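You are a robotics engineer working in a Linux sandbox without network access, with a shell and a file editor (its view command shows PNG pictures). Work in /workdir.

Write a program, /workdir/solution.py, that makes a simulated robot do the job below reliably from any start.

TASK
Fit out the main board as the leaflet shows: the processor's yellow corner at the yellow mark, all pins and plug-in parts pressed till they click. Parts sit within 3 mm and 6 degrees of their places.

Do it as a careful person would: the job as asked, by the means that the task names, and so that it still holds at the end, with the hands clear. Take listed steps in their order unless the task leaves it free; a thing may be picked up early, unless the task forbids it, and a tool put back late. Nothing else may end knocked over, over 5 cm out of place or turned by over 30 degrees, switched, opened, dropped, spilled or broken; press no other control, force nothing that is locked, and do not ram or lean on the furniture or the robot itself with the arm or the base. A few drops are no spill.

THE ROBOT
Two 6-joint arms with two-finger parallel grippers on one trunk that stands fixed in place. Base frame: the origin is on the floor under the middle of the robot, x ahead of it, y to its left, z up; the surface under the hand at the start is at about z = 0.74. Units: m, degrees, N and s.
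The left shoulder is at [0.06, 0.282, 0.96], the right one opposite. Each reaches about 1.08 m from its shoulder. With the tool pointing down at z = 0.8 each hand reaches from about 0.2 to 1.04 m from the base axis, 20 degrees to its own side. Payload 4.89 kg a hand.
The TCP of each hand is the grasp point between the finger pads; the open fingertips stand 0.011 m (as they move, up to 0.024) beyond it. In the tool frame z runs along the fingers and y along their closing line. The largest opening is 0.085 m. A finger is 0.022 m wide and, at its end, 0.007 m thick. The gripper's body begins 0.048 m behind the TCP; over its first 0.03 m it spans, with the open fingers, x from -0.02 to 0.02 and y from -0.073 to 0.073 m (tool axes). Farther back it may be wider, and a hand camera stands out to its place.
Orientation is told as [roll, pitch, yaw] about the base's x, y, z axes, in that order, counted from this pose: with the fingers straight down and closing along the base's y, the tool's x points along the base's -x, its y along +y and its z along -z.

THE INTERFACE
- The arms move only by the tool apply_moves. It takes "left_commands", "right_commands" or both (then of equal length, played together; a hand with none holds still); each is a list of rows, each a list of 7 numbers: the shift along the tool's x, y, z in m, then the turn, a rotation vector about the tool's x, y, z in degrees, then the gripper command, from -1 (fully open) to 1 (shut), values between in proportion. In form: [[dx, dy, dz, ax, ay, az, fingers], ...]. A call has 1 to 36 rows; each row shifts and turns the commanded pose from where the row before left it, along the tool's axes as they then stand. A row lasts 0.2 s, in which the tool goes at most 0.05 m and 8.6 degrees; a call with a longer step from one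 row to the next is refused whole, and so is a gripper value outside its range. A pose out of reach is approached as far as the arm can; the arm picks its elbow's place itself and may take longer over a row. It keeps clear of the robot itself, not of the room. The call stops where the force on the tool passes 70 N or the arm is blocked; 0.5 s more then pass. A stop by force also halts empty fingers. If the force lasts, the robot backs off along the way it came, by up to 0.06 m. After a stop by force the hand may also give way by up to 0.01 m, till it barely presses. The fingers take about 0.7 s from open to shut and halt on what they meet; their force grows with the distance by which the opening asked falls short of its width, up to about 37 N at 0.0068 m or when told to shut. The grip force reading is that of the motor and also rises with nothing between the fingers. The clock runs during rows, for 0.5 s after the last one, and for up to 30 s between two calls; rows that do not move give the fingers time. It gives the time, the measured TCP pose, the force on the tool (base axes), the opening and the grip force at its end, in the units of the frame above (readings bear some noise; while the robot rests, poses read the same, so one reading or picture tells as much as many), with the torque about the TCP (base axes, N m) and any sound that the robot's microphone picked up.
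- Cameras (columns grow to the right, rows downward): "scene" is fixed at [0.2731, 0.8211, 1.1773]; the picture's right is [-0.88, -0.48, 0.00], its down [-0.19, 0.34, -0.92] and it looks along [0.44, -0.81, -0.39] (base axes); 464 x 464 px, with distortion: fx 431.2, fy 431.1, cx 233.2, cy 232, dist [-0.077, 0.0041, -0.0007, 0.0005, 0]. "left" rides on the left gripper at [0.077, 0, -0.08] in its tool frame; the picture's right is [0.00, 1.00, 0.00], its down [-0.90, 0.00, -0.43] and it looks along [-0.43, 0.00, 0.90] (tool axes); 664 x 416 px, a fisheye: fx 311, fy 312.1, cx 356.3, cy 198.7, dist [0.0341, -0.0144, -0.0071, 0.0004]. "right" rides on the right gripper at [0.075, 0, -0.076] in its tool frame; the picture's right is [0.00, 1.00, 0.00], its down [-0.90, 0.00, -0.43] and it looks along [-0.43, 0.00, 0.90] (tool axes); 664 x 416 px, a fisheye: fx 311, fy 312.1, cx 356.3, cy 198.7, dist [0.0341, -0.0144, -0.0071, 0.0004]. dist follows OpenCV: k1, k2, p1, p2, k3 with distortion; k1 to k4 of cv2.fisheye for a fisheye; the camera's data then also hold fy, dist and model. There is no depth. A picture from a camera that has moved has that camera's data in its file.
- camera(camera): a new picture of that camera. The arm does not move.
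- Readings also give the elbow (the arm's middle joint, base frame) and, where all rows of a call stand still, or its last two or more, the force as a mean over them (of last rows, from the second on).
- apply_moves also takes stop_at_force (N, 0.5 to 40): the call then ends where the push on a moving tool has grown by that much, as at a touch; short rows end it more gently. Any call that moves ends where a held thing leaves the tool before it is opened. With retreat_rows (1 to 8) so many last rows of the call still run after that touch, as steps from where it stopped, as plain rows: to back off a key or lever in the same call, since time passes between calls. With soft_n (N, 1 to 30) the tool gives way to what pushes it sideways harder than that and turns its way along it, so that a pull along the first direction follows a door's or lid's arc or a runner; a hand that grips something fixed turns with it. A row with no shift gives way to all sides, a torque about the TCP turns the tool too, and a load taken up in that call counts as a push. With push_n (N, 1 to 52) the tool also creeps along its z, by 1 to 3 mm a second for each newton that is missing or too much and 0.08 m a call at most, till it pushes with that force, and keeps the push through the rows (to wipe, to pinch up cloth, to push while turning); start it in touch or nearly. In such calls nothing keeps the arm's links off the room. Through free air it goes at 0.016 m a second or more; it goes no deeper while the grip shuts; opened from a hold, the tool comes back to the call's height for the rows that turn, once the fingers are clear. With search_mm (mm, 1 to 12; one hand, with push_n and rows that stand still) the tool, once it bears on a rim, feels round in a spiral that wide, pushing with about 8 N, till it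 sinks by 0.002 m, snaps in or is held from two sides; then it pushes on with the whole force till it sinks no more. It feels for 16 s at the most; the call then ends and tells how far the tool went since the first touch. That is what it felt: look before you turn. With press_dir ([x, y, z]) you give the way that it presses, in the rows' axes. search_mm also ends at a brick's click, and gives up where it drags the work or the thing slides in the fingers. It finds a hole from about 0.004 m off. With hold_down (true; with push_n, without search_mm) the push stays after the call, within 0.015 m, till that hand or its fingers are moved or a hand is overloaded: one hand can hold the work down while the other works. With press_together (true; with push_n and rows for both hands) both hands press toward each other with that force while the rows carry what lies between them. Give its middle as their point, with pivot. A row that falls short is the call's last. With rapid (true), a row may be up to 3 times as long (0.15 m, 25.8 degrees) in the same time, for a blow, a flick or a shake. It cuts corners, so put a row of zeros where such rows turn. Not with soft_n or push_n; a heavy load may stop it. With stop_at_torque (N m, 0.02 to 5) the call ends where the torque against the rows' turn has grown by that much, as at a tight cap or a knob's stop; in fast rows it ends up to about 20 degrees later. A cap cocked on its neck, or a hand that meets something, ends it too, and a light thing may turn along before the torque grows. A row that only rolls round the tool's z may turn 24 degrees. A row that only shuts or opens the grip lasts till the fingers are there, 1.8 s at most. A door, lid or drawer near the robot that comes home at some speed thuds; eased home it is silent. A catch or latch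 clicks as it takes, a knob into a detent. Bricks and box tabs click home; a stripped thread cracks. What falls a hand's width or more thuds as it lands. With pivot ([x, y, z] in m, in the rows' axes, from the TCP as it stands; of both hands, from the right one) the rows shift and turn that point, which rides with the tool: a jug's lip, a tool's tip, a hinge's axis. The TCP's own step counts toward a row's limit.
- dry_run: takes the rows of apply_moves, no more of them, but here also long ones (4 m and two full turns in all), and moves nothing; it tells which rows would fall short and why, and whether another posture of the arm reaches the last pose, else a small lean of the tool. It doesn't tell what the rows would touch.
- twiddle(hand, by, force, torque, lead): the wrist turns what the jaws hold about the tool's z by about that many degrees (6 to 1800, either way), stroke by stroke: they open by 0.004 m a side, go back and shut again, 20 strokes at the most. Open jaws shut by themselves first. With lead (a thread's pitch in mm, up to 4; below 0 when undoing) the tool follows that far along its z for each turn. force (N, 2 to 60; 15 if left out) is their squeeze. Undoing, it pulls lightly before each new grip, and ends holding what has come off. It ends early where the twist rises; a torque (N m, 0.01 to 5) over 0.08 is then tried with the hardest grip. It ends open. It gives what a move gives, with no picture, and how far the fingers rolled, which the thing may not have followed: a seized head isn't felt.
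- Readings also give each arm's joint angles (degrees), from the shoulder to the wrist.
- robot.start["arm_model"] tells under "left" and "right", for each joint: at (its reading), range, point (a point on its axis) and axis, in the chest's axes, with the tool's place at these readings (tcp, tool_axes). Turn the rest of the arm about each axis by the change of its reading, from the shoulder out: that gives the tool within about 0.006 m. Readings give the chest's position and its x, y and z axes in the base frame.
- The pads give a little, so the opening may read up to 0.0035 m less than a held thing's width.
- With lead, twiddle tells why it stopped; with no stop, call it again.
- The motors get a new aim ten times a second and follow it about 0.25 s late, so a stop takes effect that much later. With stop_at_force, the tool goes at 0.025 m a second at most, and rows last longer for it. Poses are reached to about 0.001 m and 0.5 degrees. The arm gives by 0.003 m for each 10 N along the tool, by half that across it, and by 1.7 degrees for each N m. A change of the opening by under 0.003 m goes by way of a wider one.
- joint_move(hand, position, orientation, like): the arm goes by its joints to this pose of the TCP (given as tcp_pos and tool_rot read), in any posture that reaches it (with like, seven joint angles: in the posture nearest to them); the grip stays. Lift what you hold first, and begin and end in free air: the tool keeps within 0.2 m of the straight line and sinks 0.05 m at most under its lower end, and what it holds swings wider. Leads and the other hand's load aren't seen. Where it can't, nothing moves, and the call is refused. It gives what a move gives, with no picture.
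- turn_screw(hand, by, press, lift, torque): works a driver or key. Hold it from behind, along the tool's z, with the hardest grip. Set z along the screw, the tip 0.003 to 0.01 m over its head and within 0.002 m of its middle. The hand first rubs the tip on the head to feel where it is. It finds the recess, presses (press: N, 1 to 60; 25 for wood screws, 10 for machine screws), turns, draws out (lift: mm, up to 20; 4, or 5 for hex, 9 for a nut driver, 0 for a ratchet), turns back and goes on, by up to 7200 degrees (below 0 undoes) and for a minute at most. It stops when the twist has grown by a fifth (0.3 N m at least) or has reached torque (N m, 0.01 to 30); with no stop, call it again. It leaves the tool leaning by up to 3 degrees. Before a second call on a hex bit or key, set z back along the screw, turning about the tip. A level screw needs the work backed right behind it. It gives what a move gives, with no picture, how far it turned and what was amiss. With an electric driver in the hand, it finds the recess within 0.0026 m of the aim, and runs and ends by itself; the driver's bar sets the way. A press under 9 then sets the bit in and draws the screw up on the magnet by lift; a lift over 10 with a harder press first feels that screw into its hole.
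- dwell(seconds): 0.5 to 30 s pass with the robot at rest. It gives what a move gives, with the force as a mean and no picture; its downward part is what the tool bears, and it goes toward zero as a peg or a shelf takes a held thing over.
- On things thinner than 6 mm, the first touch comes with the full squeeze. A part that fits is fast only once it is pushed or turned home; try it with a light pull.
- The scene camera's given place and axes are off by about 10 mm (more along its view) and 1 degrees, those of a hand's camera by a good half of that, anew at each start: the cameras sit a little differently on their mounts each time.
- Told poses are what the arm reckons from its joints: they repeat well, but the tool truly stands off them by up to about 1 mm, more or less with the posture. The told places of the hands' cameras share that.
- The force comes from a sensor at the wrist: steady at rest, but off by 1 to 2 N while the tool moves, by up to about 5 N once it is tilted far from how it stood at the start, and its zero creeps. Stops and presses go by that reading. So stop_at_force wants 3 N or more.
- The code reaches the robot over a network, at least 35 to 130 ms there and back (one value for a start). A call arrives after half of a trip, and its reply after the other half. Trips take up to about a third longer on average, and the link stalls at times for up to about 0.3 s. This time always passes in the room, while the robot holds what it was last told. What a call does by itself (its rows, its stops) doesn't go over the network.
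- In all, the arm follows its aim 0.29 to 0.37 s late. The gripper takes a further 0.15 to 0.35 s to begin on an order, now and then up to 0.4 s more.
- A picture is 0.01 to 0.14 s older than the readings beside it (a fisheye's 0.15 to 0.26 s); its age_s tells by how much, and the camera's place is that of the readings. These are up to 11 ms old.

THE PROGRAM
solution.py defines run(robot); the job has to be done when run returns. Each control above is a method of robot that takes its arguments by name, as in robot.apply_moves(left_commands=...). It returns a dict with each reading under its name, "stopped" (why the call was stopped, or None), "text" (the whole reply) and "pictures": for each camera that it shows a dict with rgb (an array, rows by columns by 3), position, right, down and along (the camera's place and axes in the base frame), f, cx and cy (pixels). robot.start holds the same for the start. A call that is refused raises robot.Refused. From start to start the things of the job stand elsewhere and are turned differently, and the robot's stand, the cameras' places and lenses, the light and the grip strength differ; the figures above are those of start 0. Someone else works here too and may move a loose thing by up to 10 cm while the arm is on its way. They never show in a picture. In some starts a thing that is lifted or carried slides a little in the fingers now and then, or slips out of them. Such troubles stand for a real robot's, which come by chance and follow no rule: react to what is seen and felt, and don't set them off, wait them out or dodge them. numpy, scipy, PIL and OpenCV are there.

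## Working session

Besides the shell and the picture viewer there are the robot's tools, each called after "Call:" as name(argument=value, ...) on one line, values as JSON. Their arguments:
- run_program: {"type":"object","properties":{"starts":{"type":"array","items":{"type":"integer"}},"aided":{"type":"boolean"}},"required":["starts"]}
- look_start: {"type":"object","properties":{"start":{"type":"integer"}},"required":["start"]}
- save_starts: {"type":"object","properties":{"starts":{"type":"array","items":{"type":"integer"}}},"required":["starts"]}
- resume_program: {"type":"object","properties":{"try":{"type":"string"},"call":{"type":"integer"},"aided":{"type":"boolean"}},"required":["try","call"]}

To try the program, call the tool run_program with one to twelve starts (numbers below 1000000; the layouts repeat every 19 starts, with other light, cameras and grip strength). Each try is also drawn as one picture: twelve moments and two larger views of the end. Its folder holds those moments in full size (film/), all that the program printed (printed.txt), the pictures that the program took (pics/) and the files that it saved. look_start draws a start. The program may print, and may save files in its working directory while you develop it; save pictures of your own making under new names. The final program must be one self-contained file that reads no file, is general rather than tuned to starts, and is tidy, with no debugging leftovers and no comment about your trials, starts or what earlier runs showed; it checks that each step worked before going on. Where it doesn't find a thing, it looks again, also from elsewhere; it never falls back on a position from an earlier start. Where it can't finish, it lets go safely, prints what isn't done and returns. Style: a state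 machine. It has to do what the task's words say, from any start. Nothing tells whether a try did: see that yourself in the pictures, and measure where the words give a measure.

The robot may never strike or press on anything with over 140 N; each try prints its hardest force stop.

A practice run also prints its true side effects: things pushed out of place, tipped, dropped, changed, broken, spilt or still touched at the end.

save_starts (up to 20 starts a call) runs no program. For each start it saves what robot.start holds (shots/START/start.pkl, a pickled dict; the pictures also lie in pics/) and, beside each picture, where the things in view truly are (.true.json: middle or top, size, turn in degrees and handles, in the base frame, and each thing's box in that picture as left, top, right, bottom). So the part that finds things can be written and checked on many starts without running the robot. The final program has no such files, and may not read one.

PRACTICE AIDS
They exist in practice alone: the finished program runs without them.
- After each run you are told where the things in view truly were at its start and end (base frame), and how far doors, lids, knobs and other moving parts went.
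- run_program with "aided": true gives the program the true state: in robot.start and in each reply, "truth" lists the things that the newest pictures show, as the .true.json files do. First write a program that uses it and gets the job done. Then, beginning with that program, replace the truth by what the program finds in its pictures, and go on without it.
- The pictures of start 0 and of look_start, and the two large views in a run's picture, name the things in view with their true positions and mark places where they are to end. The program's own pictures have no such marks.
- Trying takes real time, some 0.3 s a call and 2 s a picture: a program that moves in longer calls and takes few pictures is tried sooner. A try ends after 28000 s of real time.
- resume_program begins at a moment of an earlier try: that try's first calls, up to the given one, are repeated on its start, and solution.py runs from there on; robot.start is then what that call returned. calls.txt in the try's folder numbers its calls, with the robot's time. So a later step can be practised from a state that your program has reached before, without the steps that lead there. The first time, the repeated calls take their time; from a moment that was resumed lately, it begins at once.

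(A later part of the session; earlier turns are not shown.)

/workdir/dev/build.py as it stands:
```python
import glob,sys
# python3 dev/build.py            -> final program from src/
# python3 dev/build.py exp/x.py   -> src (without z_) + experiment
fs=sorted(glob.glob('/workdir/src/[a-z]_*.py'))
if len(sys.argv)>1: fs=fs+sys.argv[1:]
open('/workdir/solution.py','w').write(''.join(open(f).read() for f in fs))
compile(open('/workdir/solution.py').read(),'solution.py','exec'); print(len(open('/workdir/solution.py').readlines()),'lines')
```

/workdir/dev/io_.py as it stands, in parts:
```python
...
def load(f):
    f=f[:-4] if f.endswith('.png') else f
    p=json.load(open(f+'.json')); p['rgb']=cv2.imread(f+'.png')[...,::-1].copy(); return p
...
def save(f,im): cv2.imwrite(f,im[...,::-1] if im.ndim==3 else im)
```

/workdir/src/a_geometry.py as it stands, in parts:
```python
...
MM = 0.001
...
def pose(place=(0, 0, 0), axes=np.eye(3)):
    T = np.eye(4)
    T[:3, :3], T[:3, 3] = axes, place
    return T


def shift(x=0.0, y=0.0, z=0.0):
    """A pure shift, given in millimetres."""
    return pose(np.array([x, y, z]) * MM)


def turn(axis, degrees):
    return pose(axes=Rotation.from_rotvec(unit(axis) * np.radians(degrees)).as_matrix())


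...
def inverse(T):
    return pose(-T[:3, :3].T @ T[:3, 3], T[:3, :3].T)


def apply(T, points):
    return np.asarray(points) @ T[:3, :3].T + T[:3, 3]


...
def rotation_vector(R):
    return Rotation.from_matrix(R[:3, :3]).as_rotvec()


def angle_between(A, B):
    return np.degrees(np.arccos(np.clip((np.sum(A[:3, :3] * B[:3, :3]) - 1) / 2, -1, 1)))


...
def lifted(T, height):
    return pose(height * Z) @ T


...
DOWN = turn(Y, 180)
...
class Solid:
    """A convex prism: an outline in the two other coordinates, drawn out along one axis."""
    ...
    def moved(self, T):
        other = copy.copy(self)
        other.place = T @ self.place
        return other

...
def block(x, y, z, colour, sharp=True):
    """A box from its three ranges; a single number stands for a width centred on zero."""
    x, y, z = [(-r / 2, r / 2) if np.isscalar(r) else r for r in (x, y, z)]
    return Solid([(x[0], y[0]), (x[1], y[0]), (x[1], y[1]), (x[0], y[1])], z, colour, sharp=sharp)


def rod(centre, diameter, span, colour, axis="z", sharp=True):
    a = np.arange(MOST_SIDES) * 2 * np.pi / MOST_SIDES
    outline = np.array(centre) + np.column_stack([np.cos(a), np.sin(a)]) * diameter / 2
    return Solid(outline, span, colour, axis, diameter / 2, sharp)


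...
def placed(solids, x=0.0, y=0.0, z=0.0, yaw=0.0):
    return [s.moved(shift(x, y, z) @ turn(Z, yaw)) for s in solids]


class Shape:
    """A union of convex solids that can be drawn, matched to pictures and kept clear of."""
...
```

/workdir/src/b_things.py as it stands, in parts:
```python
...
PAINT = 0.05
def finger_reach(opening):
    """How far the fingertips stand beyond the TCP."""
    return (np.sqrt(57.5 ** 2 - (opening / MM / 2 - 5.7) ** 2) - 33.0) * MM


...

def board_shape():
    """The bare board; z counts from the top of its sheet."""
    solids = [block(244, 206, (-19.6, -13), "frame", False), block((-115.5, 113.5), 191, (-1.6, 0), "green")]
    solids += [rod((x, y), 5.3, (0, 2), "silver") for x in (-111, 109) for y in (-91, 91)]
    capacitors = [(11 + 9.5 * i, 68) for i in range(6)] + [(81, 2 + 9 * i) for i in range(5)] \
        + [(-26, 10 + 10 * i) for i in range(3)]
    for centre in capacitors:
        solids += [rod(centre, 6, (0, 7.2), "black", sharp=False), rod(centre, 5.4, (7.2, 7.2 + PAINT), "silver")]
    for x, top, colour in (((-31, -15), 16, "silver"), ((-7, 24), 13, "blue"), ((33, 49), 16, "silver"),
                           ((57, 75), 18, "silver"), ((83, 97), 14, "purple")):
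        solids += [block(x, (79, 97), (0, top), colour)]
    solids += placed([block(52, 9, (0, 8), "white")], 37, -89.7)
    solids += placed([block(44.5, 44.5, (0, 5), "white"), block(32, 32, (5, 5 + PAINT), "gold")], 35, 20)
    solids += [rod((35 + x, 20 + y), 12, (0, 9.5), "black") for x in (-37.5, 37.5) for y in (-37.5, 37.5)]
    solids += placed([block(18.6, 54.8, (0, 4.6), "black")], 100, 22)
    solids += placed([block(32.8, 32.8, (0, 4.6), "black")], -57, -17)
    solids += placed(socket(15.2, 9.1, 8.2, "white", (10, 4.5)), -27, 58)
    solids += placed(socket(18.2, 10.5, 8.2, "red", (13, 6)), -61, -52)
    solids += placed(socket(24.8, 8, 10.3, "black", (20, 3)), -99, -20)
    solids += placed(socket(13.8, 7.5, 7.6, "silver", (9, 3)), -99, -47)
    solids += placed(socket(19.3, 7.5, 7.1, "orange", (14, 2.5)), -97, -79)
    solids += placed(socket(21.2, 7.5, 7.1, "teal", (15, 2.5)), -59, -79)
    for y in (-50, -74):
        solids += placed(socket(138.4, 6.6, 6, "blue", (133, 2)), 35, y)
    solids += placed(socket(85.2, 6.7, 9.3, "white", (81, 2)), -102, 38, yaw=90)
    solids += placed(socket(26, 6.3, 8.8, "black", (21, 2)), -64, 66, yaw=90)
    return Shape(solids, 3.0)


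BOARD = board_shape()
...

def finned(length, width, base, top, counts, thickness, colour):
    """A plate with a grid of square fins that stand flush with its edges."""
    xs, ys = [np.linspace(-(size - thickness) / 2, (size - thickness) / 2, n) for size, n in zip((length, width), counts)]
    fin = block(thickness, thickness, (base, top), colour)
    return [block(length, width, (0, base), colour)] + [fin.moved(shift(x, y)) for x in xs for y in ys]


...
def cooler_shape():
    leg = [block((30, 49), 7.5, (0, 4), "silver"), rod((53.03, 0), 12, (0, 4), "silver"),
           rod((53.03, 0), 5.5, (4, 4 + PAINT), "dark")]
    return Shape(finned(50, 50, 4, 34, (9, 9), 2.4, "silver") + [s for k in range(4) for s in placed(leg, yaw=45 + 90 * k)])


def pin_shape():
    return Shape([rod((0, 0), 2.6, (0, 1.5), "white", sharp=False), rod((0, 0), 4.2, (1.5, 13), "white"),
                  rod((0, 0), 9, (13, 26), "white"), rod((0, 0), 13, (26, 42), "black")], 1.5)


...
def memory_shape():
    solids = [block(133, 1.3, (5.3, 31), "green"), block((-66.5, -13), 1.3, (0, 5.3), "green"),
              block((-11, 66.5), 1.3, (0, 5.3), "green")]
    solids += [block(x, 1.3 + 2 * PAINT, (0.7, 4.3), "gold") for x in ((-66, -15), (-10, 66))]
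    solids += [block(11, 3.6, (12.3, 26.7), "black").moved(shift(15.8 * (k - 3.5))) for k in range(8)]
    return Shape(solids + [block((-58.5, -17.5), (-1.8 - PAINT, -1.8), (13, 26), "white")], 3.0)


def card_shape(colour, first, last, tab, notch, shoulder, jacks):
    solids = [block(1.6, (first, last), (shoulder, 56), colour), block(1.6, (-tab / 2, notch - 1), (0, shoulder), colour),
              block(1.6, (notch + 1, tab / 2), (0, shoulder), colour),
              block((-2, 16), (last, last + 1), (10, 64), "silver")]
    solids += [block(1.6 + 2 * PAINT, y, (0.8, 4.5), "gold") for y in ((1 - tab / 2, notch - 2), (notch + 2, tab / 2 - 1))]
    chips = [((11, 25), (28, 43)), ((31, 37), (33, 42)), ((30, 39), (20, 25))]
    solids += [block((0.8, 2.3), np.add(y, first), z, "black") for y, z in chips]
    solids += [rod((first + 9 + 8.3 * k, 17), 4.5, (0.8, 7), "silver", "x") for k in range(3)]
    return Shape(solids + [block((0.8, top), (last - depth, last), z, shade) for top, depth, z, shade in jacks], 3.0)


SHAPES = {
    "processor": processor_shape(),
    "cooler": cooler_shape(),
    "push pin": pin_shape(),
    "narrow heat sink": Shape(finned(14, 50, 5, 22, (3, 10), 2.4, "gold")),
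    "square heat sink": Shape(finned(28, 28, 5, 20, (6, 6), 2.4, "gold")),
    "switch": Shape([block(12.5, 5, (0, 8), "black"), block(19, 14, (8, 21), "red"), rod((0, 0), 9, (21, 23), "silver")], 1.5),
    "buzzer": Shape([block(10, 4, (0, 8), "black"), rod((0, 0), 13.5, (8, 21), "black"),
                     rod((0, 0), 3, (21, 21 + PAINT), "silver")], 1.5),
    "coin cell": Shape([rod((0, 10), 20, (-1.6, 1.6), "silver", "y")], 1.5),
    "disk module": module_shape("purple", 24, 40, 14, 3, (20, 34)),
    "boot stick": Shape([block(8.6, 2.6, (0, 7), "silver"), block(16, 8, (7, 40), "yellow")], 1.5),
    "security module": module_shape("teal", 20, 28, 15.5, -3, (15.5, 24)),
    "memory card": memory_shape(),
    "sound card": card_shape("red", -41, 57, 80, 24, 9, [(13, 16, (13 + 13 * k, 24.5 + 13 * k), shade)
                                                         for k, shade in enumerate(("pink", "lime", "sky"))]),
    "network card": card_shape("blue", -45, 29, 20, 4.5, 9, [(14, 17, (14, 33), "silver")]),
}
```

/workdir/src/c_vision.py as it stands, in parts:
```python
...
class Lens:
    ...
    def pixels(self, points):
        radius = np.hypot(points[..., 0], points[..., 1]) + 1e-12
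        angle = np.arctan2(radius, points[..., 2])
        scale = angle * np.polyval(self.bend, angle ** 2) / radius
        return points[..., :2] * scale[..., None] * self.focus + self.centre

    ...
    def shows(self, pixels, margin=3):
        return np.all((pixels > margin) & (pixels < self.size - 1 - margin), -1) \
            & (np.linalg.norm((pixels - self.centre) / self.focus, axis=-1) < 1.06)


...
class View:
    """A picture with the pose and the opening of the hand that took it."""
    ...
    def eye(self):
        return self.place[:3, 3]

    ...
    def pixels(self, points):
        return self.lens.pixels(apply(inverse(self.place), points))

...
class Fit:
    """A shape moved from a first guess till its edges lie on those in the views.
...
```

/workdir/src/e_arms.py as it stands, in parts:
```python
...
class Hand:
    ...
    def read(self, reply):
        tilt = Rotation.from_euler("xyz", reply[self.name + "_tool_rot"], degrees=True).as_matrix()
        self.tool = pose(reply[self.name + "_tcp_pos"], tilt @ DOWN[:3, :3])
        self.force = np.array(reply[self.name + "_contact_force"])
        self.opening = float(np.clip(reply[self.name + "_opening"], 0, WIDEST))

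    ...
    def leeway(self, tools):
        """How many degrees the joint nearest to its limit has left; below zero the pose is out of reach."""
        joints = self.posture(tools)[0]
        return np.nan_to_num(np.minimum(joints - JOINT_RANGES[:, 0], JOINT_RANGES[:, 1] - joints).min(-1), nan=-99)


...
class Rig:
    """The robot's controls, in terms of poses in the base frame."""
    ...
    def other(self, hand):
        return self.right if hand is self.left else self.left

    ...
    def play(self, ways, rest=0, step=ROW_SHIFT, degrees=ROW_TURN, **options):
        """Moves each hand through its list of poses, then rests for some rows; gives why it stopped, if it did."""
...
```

View /workdir/v/m2.png

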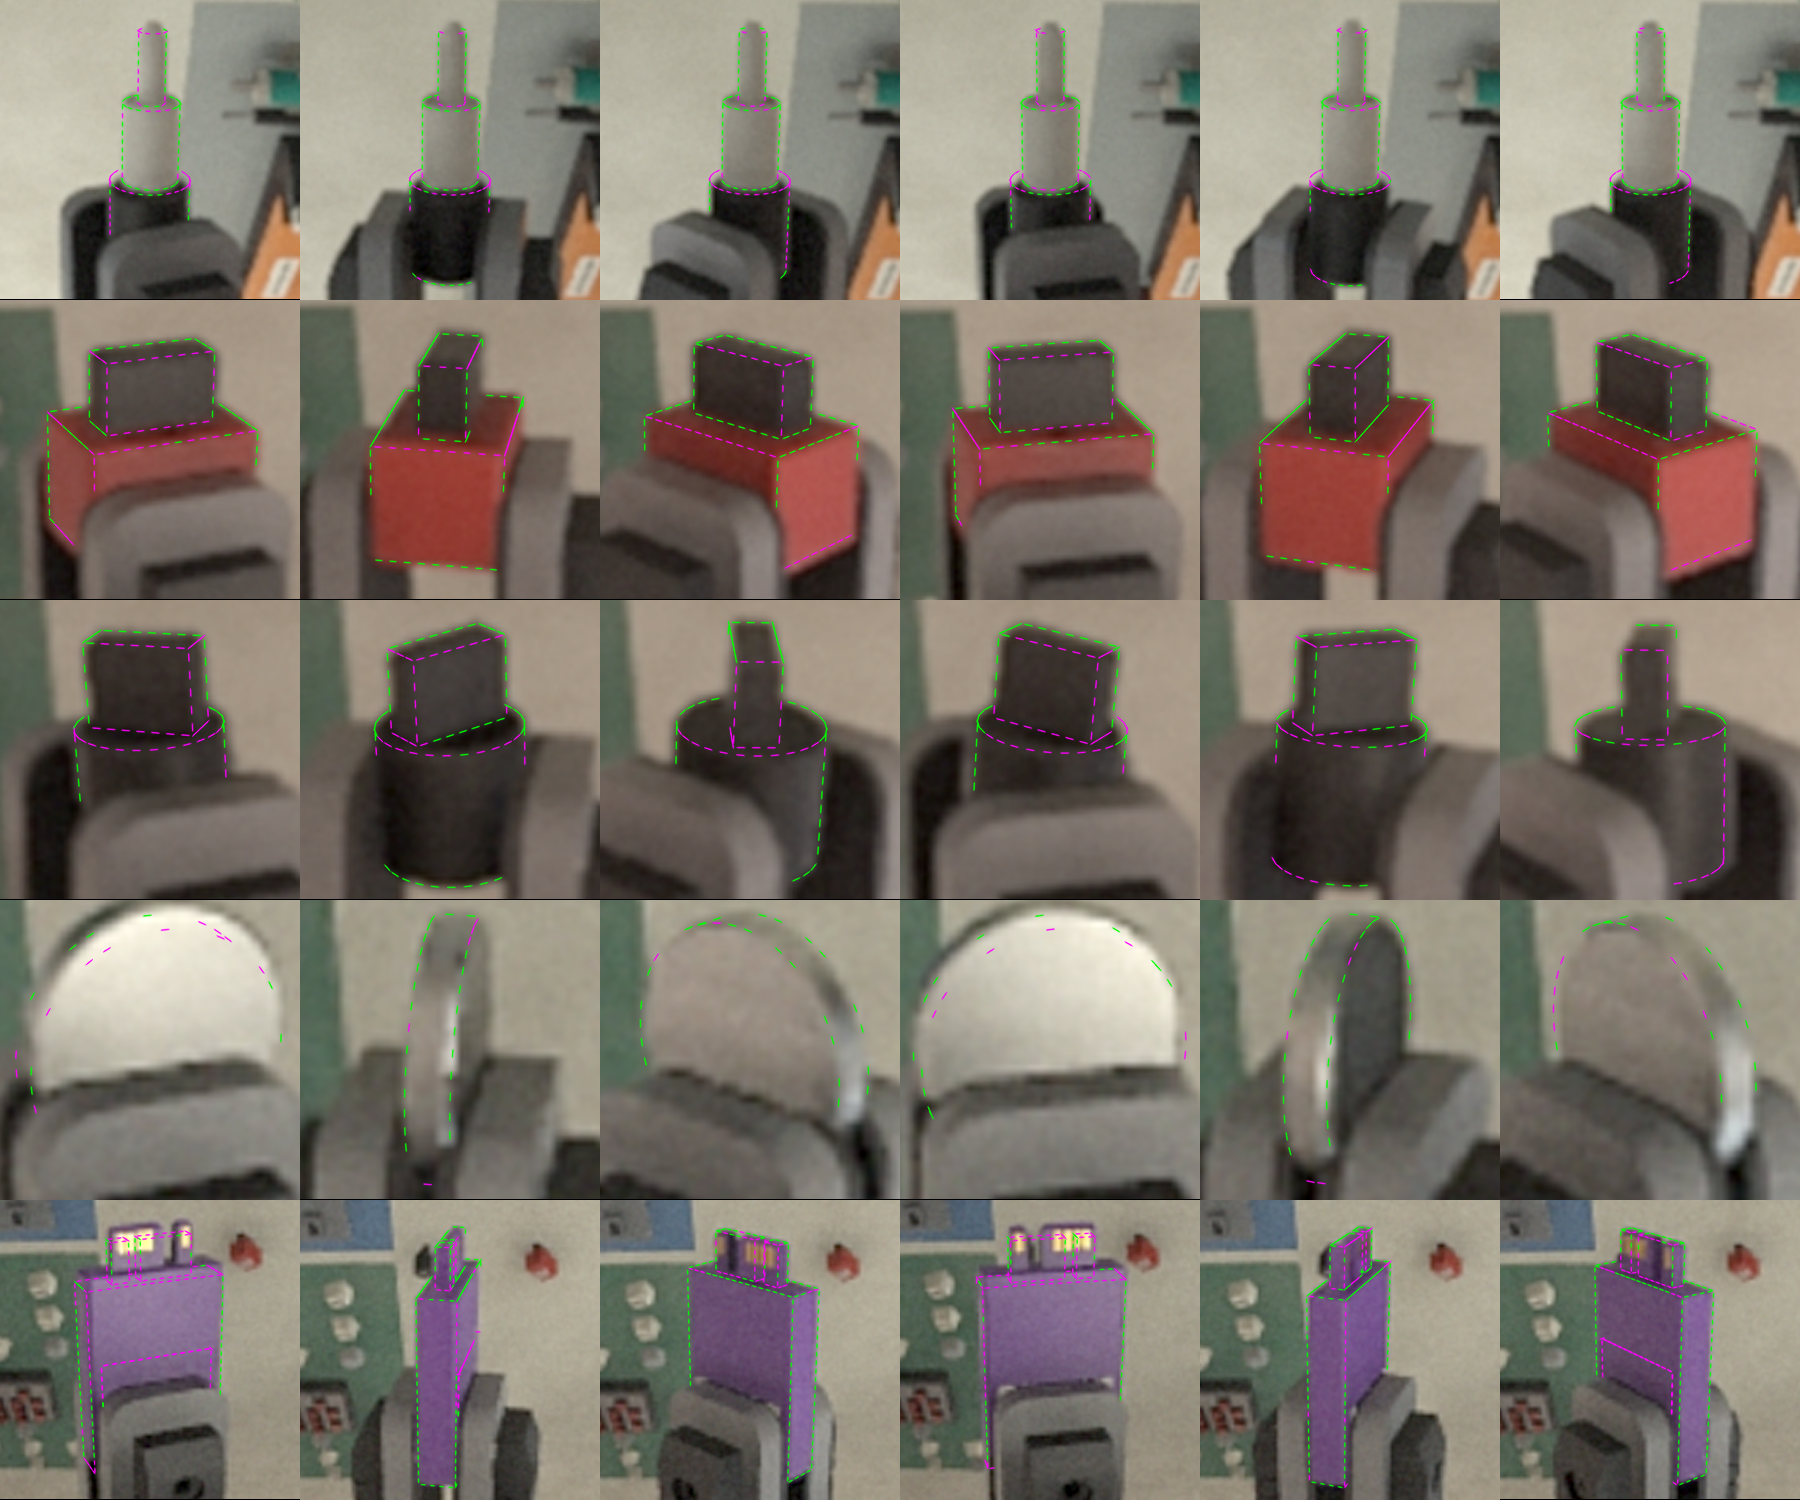

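View /workdir/v/m.png

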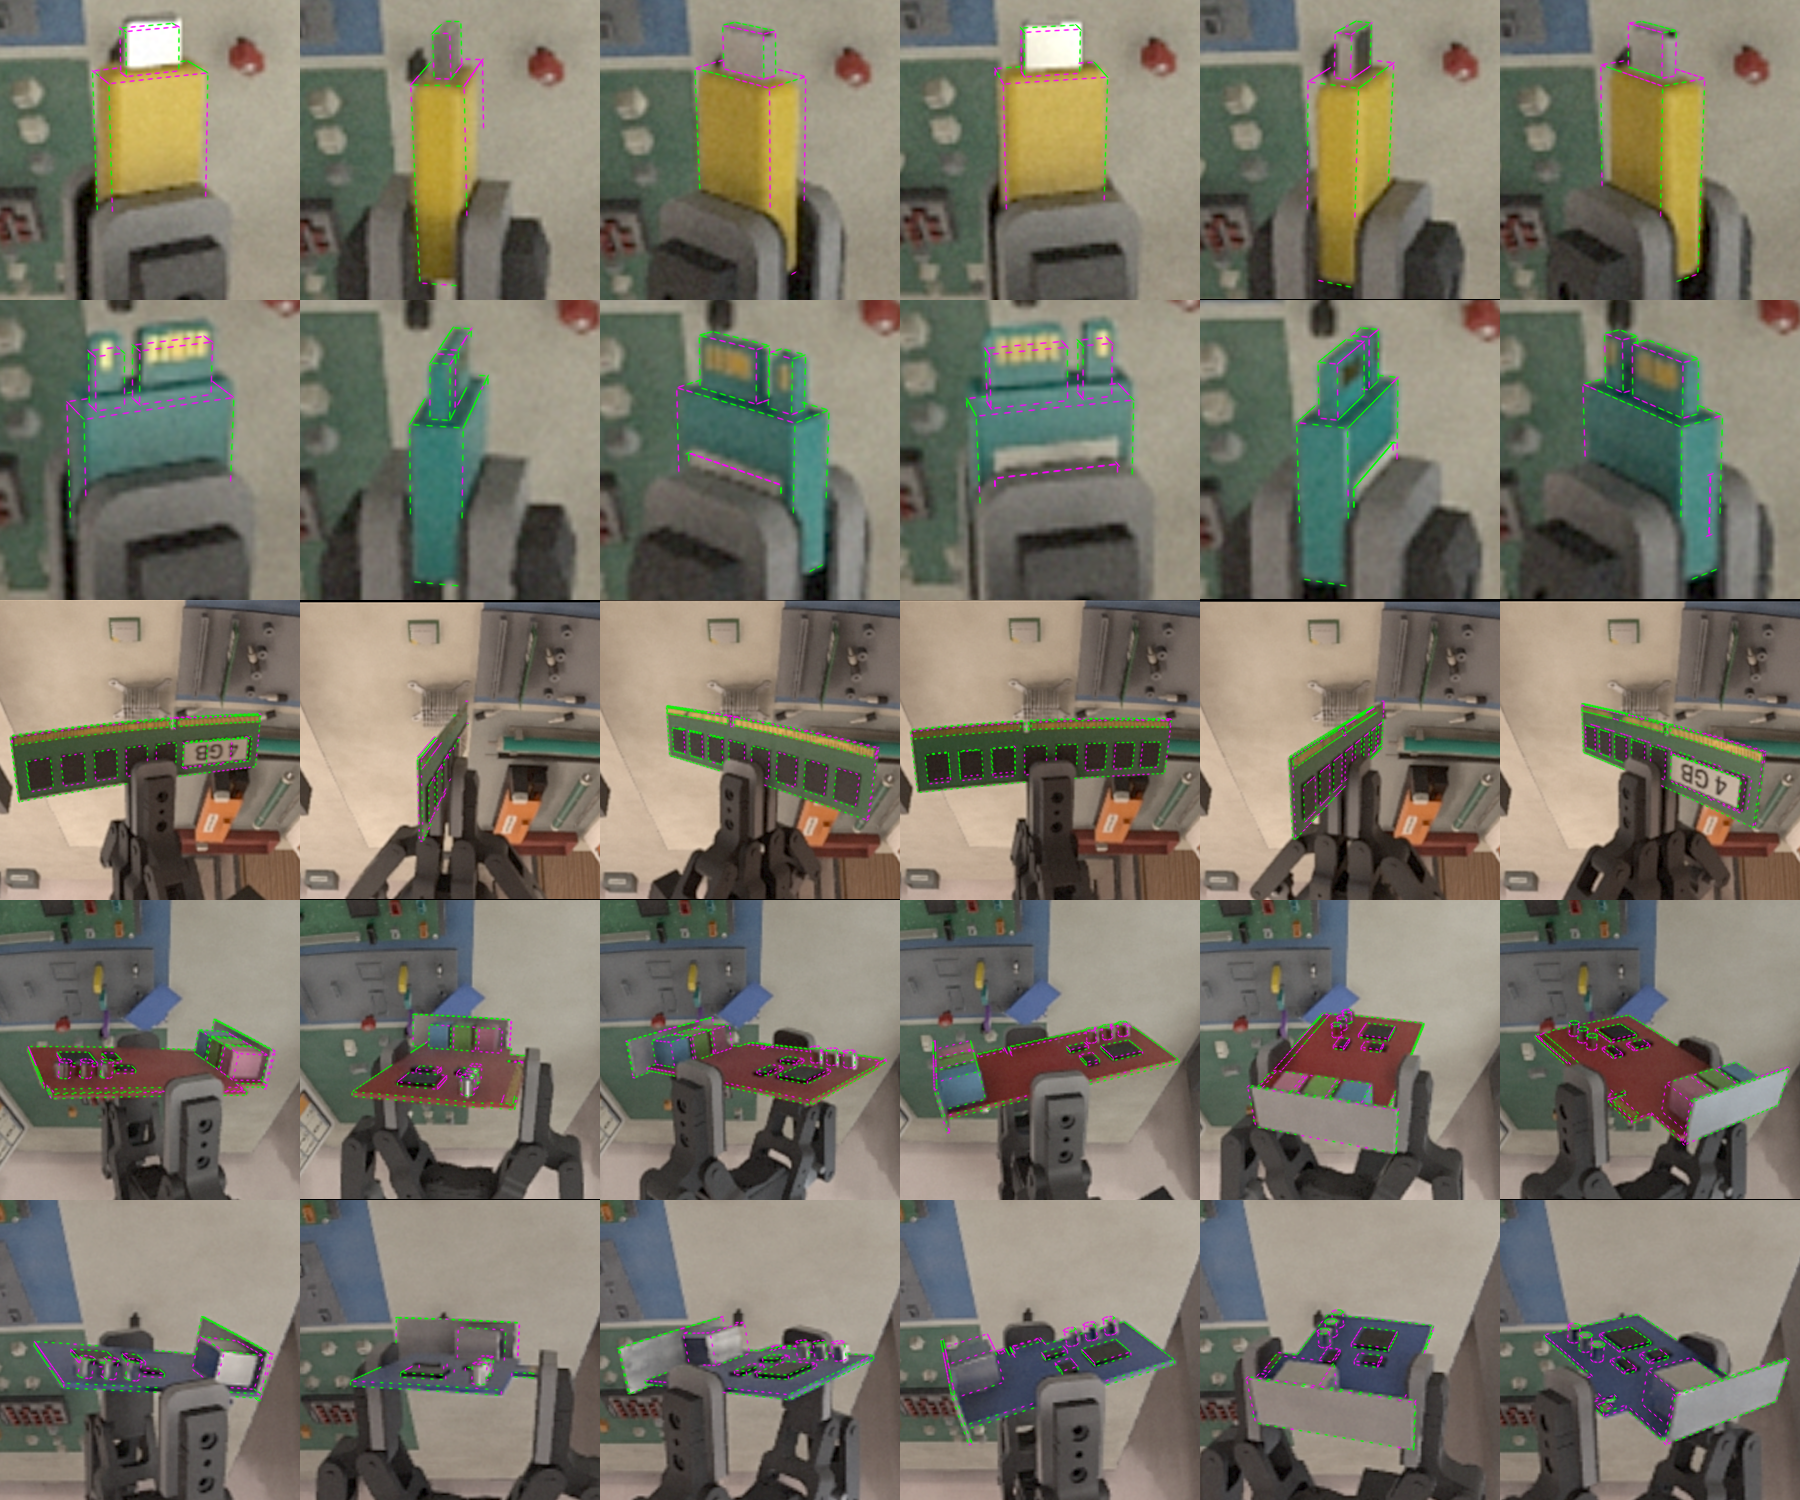

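```bash
cd /workdir && python3 - <<'E'
s=open('src/b_things.py').read()
def rep(a,b):
    global s
    assert a in s,a
    s=s.replace(a,b)
rep('''rod((0, 0), 2.6, (0, 1.5), "white", sharp=False), rod((0, 0), 4.2, (1.5, 13), "white"),
                  rod((0, 0), 9, (13, 26), "white"), rod((0, 0), 13, (26, 42), "black")''','''rod((0, 0), 2.6, (0, 1.8), "white", sharp=False), rod((0, 0), 4.2, (1.8, 12.8), "white"),
                  rod((0, 0), 8.8, (12.8, 26.6), "white"), rod((0, 0), 12.6, (26.6, 42), "black")''')
rep('block(12.5, 5, (0, 8), "black"), block(19, 14, (8, 21), "red"), rod((0, 0), 9, (21, 23), "silver")','block(12.9, 5.2, (0, 8), "black"), block(19.6, 13.8, (8, 21.6), "red"),\n                     rod((0, 0), 9, (21.6, 23.5), "silver")')
rep('rod((0, 0), 13.5, (8, 21), "black")','rod((0, 0), 13.6, (8, 21.3), "black")')
rep('(21, 21 + PAINT)','(21.3, 21.3 + PAINT)')
rep('14, 3, (20, 34)','14, 3, (25.5, 35)')
rep('28, 15.5, -3, (15.5, 24)','28, 16, -3, (14.5, 24)')
rep('Shape([block(8.6, 2.6, (0, 7), "silver"), block(16, 8, (7, 40), "yellow")], 1.5)','Shape([block(9, 2.6, (0, 7), "silver"), bevelled(16, 8, (7, 40), 1.2, "yellow")], 1.5)')
rep('''def finned(''','''def bevelled(length, width, span, bevel, colour):
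    x, y = length / 2, width / 2
    half = [(x, bevel - y), (x, y - bevel), (x - bevel, y), (bevel - x, y)]
    return Solid(half + [(-a, -b) for a, b in half], span, colour)


def finned(''')
rep('block(11, 3.6, (12.3, 26.7), "black")','block(11.3, 3.5, (12.6, 26.2), "black")')
rep('(-58.5, -17.5), (-1.8 - PAINT, -1.8), (13, 26)','(-58.1, -17.7), (-1.75 - PAINT, -1.75), (13.2, 25.5)')
rep('(0.7, 4.3), "gold"','(0.9, 4.3), "gold"')
rep('(last, last + 1), (10, 64)','(last + 0.1, last + 0.9), (11.5, 64)')
rep('(0.8, 4.5), "gold"','(0.7, 3.8), "gold"')
rep('[((11, 25), (28, 43)), ((31, 37), (33, 42)), ((30, 39), (20, 25))]','[((11.7, 25.5), (29.7, 43.5)), ((31.4, 36.9), (34, 43)), ((31, 39.4), (21.3, 26.3))]')
rep('rod((first + 9 + 8.3 * k, 17), 4.5, (0.8, 7)','rod((first + 8.2 + 8 * k, 17.3), 4.4, (0.8, 6.4)')
rep('(13 + 13 * k, 24.5 + 13 * k)','(15 + 12.3 * k, 26 + 12.3 * k)')
rep('[(14, 17, (14, 33), "silver")]','[(13, 16, (16, 34.3), "silver")]')
rep('finned(50, 50, 4, 34,','finned(50, 50, 4.5, 34,')
rep('block((30, 49), 7.5,','block((30, 49), 8,')
open('src/b_things.py','w').write(s)
E
cat > /tmp/a.py <<'E'
exec(open('/workdir/dev/lib.py').read())
V,lens=baviews('004_start0',0)
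B=boardpose(struth(0))@shift(1); f=Fit(BOARD,B,V,(3,3,1,.3,.3,1)); B=f.pose; print(f.score,len(V))
ims=[]
for c,h in (((35,20,3),0.032),((-57,-17,3),0.024),((72.5,57.5,8),0.012)):
    P=apply(B,np.array(c)*MM); vs=sorted([v for v in V if v.lens.shows(v.pixels(P),60) and v.pixels(P)[1]<250],key=lambda v:np.linalg.norm(v.eye-P))[:4]
    for v in vs: ims.append(draw(v,[],P,h,400,text=str((apply(inverse(B),v.eye)*1e3-c).round())))
save('m.png',tile(ims,4))
E
python3 /tmp/a.py
```

```text
0.5161966556818683 56
```

View /workdir/v/m.png

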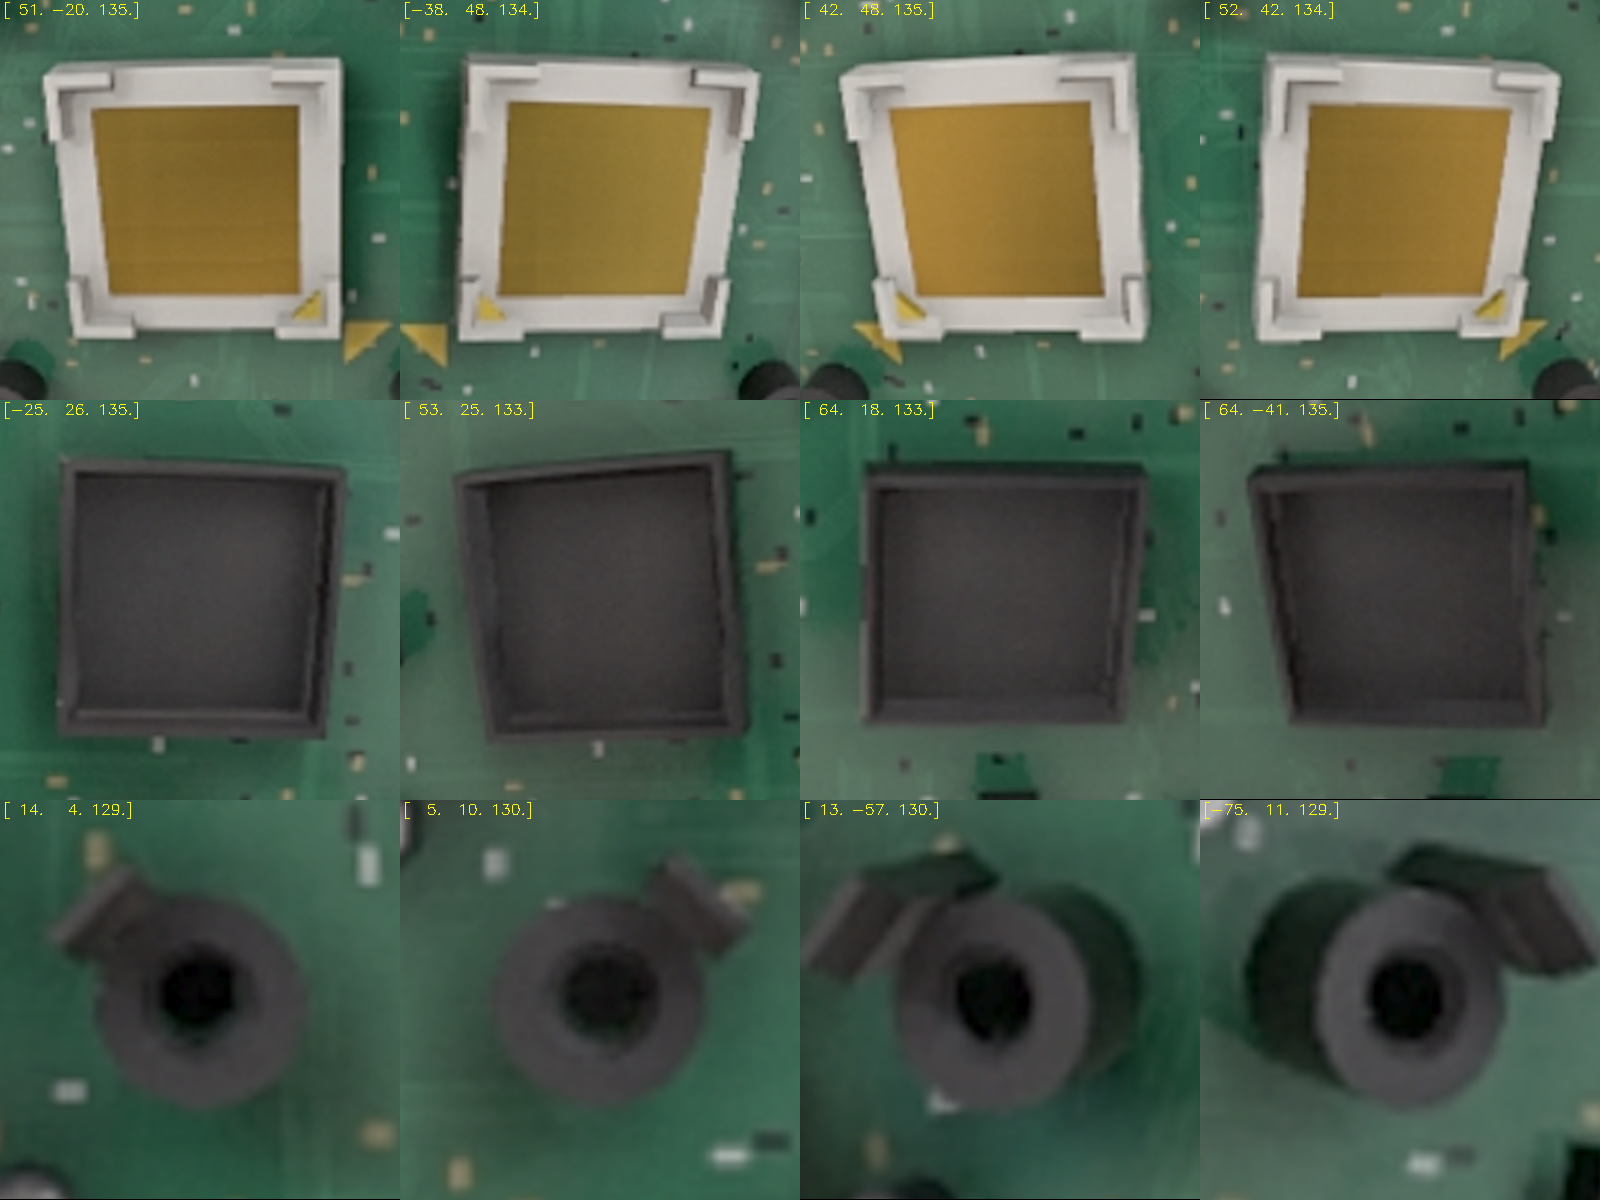

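```bash
cd /workdir && python3 - <<'E'
s=open('src/b_things.py').read()
def rep(a,b):
    global s
    assert a in s,a
    s=s.replace(a,b)
rep('''    solids += [rod((35 + x, 20 + y), 12, (0, 9.5), "black") for x in (-37.5, 37.5) for y in (-37.5, 37.5)]
    solids += placed([block(18.6, 54.8, (0, 4.6), "black")], 100, 22)
    solids += placed([block(32.8, 32.8, (0, 4.6), "black")], -57, -17)
''','''    corner = [block((12, 22.2), (19.6, 22.2), (5, 8.5), "white"), block((19.6, 22.2), (12, 19.6), (5, 8.5), "white"),
              rod((37.5, 37.5), 12, (0, 9.5), "black"), rod((37.5, 37.5), 4.8, (9.5, 9.5 + PAINT), "dark"),
              block((59.6, 62), 6, (0, 15), "black").moved(turn(Z, 45))]
    for yaw in (0, 90, 180, 270):
        solids += placed(corner, 35, 20, yaw=yaw)
    solids += placed(fence(18.6, 54.8, 4.6, "black") + [block(16, 52, (0, 1.5), "black", False)], 100, 22)
    solids += placed(fence(32.8, 32.8, 4.6, "black") + [block(30, 30, (0, 1.5), "black", False)], -57, -17)
''')
rep('''def board_shape():''','''def fence(length, width, top, colour, wall=1.8):
    half = [block(length, (width / 2 - wall, width / 2), (0, top), colour),
            block((length / 2 - wall, length / 2), width - 2 * wall, (0, top), colour)]
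    return half + placed(half, yaw=180)


def board_shape():''')
open('src/b_things.py','w').write(s)
E
cat > /tmp/a.py <<'E'
exec(open('/workdir/dev/lib.py').read())
V,lens=baviews('004_start0',0)
B=boardpose(struth(0))@shift(1); f=Fit(BOARD,B,V,(3,3,1,.3,.3,1)); B=f.pose; print(f.score,len(V))
facefit(BOARD,[(v,B,[]) for v in V if v.eye[2]<0.93],only=list(range(40,56))+list(range(62,72)))
ims=[]
for c,h in (((35,20,3),0.032),((72.5,57.5,8),0.014)):
    P=apply(B,np.array(c)*MM); vs=sorted([v for v in V if v.lens.shows(v.pixels(P),60) and v.pixels(P)[1]<250],key=lambda v:np.linalg.norm(v.eye-P))[:4]
    for v in vs: ims.append(draw(v,[(BOARD,B)],P,h,400,text=str((apply(inverse(B),v.eye)*1e3-c).round())))
save('m.png',tile(ims,4))
E
python3 /tmp/a.py
```

```text
0.5109182810264686 56
40 white z[0.4? 4.7?] x[12.80 57.29]c35.04 w44.49 y[-2.16 42.21]c20.02 w44.37 m0.40
41 gold z[4.9? 4.86] x[19.00 51.01]c35.01 w32.00 y[4.03 36.04]c20.04 w32.00 m0.62
42 white z[(5.0) 8.0?] x[47.0? 57.1?]c52.05 w10.16 y[40.3? 42.1?]c41.20 w1.86 m0.46
43 white z[(4.6) 8.0?] x[55.2? 57.1?]c56.14 w1.96 y[32.0? (39.5)]c35.77 w7.56 m0.53
44 black z[0.0? 9.6?] c 72.5? 57.6? d 12.2? m0.44
45 dark z[(9.5) (9.6)] c (72.5) (57.5) d (4.8) m0.26
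46 black z[(0.2) 14.5?] /[-0.1? 0.1? 0.1? 0.4?] m0.37
47 white z[(5.0) 7.9?] x[12.8? 15.7?]c14.27 w2.86 y[32.1? 42.1?]c37.11 w9.94 m0.45
48 white z[(4.9) 8.0?] x[(15.4) 23.0?]c19.21 w7.58 y[40.3? 42.1?]c41.20 w1.84 m0.39
49 black z[0.1? 9.5?] c 57.5? -2.5? d 12.3? m0.34
50 dark z[(9.5) (9.6)] c (57.5) (-2.5) d (4.8) m0.19
51 black z[(0.1) 15.0?] /[-0.0? -0.0? 0.1? 0.5?] m0.31
52 white z[(4.9) 8.1?] x[12.9? 22.9?]c17.91 w10.07 y[-2.1? -0.1?]c-1.12 w1.97 m0.46
53 white z[(5.3) 8.0?] x[12.8? 15.7?]c14.26 w2.86 y[(-0.2) 8.1?]c3.94 w8.36 m0.40
54 black z[0.0? 9.4?] c -2.56 -17.54 d 12.2? m0.44
55 dark z[(9.5) (9.6)] c (-2.5) (-17.5) d (4.8) m0.00
62 black z[(0.2) 4.6?] x[90.6? 109.5?]c100.06 w18.92 y[48.3? 49.7?]c48.98 w1.41 m0.52
63 black z[(-0.1) 5.0?] x[108.2? 109.45]c108.83 w1.24 y[(-3.6) (47.5)]c21.94 w51.07 m0.53
64 black z[-0.0? 4.7?] x[90.7? 109.4?]c100.07 w18.68 y[-5.5? -4.0?]c-4.75 w1.46 m0.40
65 black z[-0.5? 3.9?] x[91.1? 91.8?]c91.45 w0.67 y[(-3.6) (47.8)]c22.12 w51.42 m0.30
67 black z[0.0? 4.6?] x[-73.6? -40.6?]c-57.06 w32.98 y[-1.91 -0.63]c-1.27 w1.28 m0.40
68 black z[-0.1? 3.9?] x[-41.5? -40.56]c-41.02 w0.93 y[(-31.6) (-2.3)]c-16.95 w29.29 m0.35
69 black z[-0.2? 4.8?] x[-73.6? -40.7?]c-57.15 w32.93 y[-33.44 -32.2?]c-32.83 w1.21 m0.32
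70 black z[(0.1) 4.6?] x[-73.65 -72.4?]c-73.00 w1.29 y[(-31.7) (-1.8)]c-16.73 w29.94 m0.33
```

View /workdir/v/m.png

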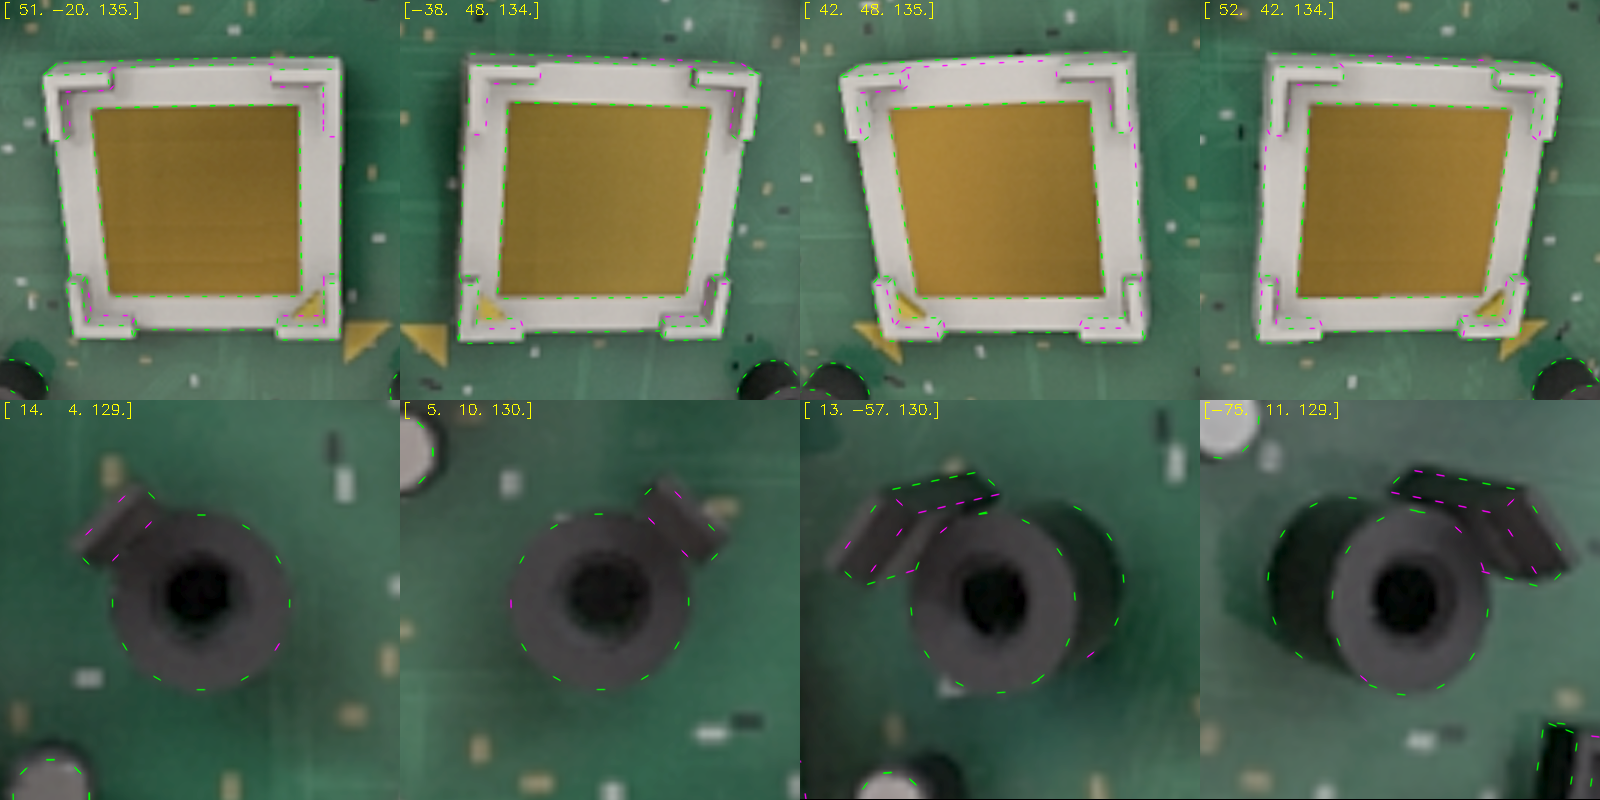

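```bash
cd /workdir && python3 - <<'E'
s=open('src/b_things.py').read()
s=s.replace('block((12, 22.2), (19.6, 22.2), (5, 8.5), "white"), block((19.6, 22.2), (12, 19.6), (5, 8.5), "white")','block((12, 22.2), (19.8, 22.2), (5, 8), "white"), block((19.8, 22.2), (12, 19.8), (5, 8), "white")').replace('block((59.6, 62), 6,','block((59.6, 62.4), 6,').replace('wall=1.8','wall=1.4').replace('fence(18.6, 54.8','fence(18.8, 55').replace('fence(32.8, 32.8','fence(33, 33').replace('12, (0, 9.5)','12.2, (0, 9.5)')
open('src/b_things.py','w').write(s)
E
cat > exp/phys.py <<'E'

import os,pickle,time
def run(robot):
    s=int(os.getcwd().split('start')[-1])%19; t0=time.time()
    M=pickle.load(open('/workdir/dev/mounts.pkl','rb')); B=M[s,'right'][1]
    rig=Rig(robot); log=[]; L,R=rig.left,rig.right; np.set_printoptions(precision=1,suppress=True)
    out=open('out.txt','w')
    def P(*a): print(*a,file=out,flush=True)
    for h in rig.hands: h.lens.mount=M[s,h.name][0]
    def shot(h,tag):
        r=robot.camera(camera=h.name); o=rig.other(h)
        log.append({'pictures':r['pictures'],'st':{h.name+'_opening':h.opening,'tag':tag,'other':(o.tool,o.opening)},'truth':r.get('truth')})
        return View(r['pictures'][h.name],h.lens,round(h.opening,4))
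    def park(h): return pose((0.45,0.4*h.side,1.0),DOWN[:3,:3])
    def at(x,y,z,yaw): return pose((x,y,z))@turn(Z,yaw)
    def err(h,T): return np.r_[(h.tool[:3,3]-T[:3,3])*1e3,np.degrees(rotation_vector(h.tool@inverse(T)))]
    def heard():
        t=re.findall(r'heard: [^\n]*',rig.heard); rig.heard=''; return t
    def grasp(z,w,yaw=0,x=0,y=0): return shift(x,y,z)@shift(z=finger_reach(w*MM)/MM)@turn(Z,yaw)@DOWN
    J={1:[('processor',R,at(.703,-.132,.757,0),grasp(0.3,37.5),52,(35,20,5,0),8),
          ('cooler',R,None,grasp(18,50),70,(35,20,9.7,0),15),
          ('push pin',R,at(.618,-.126,.745,0),grasp(29,13),30,(-2.5,-17.5,0.7,0),13.5),
          ('square heat sink',L,at(.759,.012,.74,-30),grasp(8,28),46,(-57,-17,1.5,0),4.6),
          ('coin cell',L,at(.541,.216,.746,-90),grasp(12,3),20,(-99,-20,0.6,0),10.3),
          ('disk module',L,at(.586,.316,.746,-90),grasp(24,6),24,(-97,-79,0.6,0),7.1),
          ('boot stick',L,at(.587,.216,.746,-90),grasp(24,8),24,(-99,-47,0.6,0),7.6),
          ('security module',L,at(.587,.266,.746,-90),grasp(14,6),24,(-59,-79,0.6,0),7.1),
          ('memory card',R,at(.540,-.182,.746,-90),grasp(14,4),20,(35,-50,0.6,0),6)],
       18:[('narrow heat sink',L,at(.82,.33,.74,3),grasp(8,14,90),34,(100,22,1.5,0),4.6),
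          ('switch',L,at(.459,.023,.74,2),grasp(11,14),34,(-61,-52,0.6,0),8.2),
          ('buzzer',L,at(.788,.223,.74,44.1),grasp(11,14),34,(-27,58,0.6,0),8.2),
          ('memory card',R,at(.514,-.187,.746,-89),grasp(14,4),20,(35,-50,0.6,0),6),
          ('network card',L,at(.672,.267,.746,180)@shift(-7,7.5,0),grasp(45,2,90),22,(-64,66,0.6,0),8.8)]}[s]
    for name,h,T,g,op,seat,top in J:
        sh=SHAPES[name]; o=rig.other(h); rig.play({o:[park(o)]})
        if T is None: T=at(.683,-.272,.744,0)
        S=shift(*seat[:3])@turn(Z,seat[3])
        sym={'square heat sink':4,'cooler':4,'push pin':4,'switch':2,'buzzer':2,'narrow heat sink':2,'coin cell':2}.get(name,1)
        _,g,S=max([(min(h.leeway(T@gg),h.leeway(B@SS@gg),60)-0.1*angle_between(T@gg,B@SS@gg)-0.05*angle_between(T@gg,DOWN),gg,SS) for gg in (g,g@turn(Z,180)) for SS in [S@turn(Z,360/sym*k) for k in range(sym)]],key=lambda r:r[0])
        h.asked=op*MM; rig.play({h:[lifted(T@g,0.12)@shift(y=40)]},rest=2); v1=shot(h,name+' pre')
        rig.play({h:[lifted(T@g,0.04)]},rest=2); v2=shot(h,name+' pre')
        tl=5 if name=='cooler' else 1 if 'card' in name else 0.1
        f=max((Fit(sh,T@turn(a,d),[v1,v2],(2,2,2 if name=='cooler' else .3,tl,tl,3 if name!='buzzer' else 0.1)) for a,d in ([(X,4),(X,-4),(Y,4),(Y,-4)] if name=='cooler' else [(X,0)])),key=lambda f:f.score)
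        P('=====',name,'score %.2f'%f.score,(f.pose[:3,3]-T[:3,3])*1e3,'%.1f'%angle_between(f.pose,T)); T=f.pose; G=T@g
        rig.play({h:[lifted(G,0.02)]},rest=1); e0=err(h,lifted(G,0.02))
        st=rig.play({h:[G]},rest=1,stop_at_force=8); P('grasp',st,e0,err(h,G)); g=inverse(T)@h.tool
        h.asked=0; rig.play({h:[]},rest=7); G=h.tool; f0=h.force.copy()
        rig.play({h:[lifted(G,0.02)]},step=0.005); rig.play({h:[lifted(G,0.09)]})
        K=B@S@g; hov=(top-seat[2]+6)*MM
        rig.play({h:[pose((*K[:2,3],h.tool[2,3]),K[:3,:3]),lifted(K,hov+0.01)]},rest=2); v=shot(h,name+' hover')
        fb=Fit(BOARD,B,[v],(2,2,.5,.2,.2,.5),around=[(sh,h.tool@inverse(g))])
        fp=Fit(sh,h.tool@inverse(g),[v],(1,1,1,1,1,1),around=[(BOARD,fb.pose)],reaches=(3,2))
        P('hover op %.1f board %.2f'%(h.opening*1e3,fb.score),(apply(fb.pose,S[:3,3])-apply(B,S[:3,3]))*1e3,'part %.2f'%fp.score,(inverse(h.tool)@fp.pose-inverse(g))[:3,3]*1e3,'%.1f'%angle_between(fp.pose,h.tool@inverse(g)))
        Bh=fb.pose; K=Bh@S@g
        def where(): return (inverse(Bh@S)@h.tool@inverse(g))[:3,3]*1e3+(0,0,seat[2])
        for dx,dy in ((1.8,0),(0,1.8),(0,1.0),(0,0)):
            Ko=Bh@S@shift(dx,dy)@g; A=lifted(Ko,hov-0.003)
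            rig.play({h:[A]},rest=2,step=0.01); w0=where()
            if np.linalg.norm(err(h,A)[:2])>0.2: rig.play({h:[A]},rest=2)
            w1=where(); f0=h.force.copy()
            st=rig.play({h:[h.tool@shift(z=hov/MM)]},rest=1,step=0.0015,stop_at_force=5)
            P(' off',dx,dy,w0,w1,'->',where(),(h.force-f0)@(Bh@S)[:3,:3],(st or '')[:20],heard())
        for k in range(22):
            st=rig.play({h:[h.tool@shift(z=0.8)]},rest=1); hd=heard(); F=(h.force-f0)@(Bh@S)[:3,:3]
            P('   ',where(),F,st or '',hd or '')
            if F[2]>(12 if name in('processor','cooler') else 40): break
        rig.play({h:[h.tool@shift(z=-F[2]*0.3)]},rest=1); P('   eased',where(),(h.force-f0))
        shot(h,name+' in')
        h.asked=h.opening+0.008; rig.play({h:[]},rest=5); rig.play({h:[lifted(h.tool,0.04)]},step=0.01,rest=2); v=shot(h,name+' done')
        fb=Fit(BOARD,Bh,[v],(2,2,.5,.2,.2,.5),around=[(sh,Bh@S)]); fp=Fit(sh,fb.pose@S,[v],(.5,.5,2,1,1,1),around=[(BOARD,fb.pose)])
        P('  after %.2f'%fp.score,(inverse(fb.pose)@fp.pose)[:3,3]*1e3,heard())
        rig.play({h:[lifted(h.tool,0.08)]})
    for h in rig.hands: rig.play({h:[park(h)]})
    pickle.dump(log,open('log.pkl','wb')); print('real',time.time()-t0)
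E
python3 dev/build.py exp/phys.py
```

```text
879 lines
```

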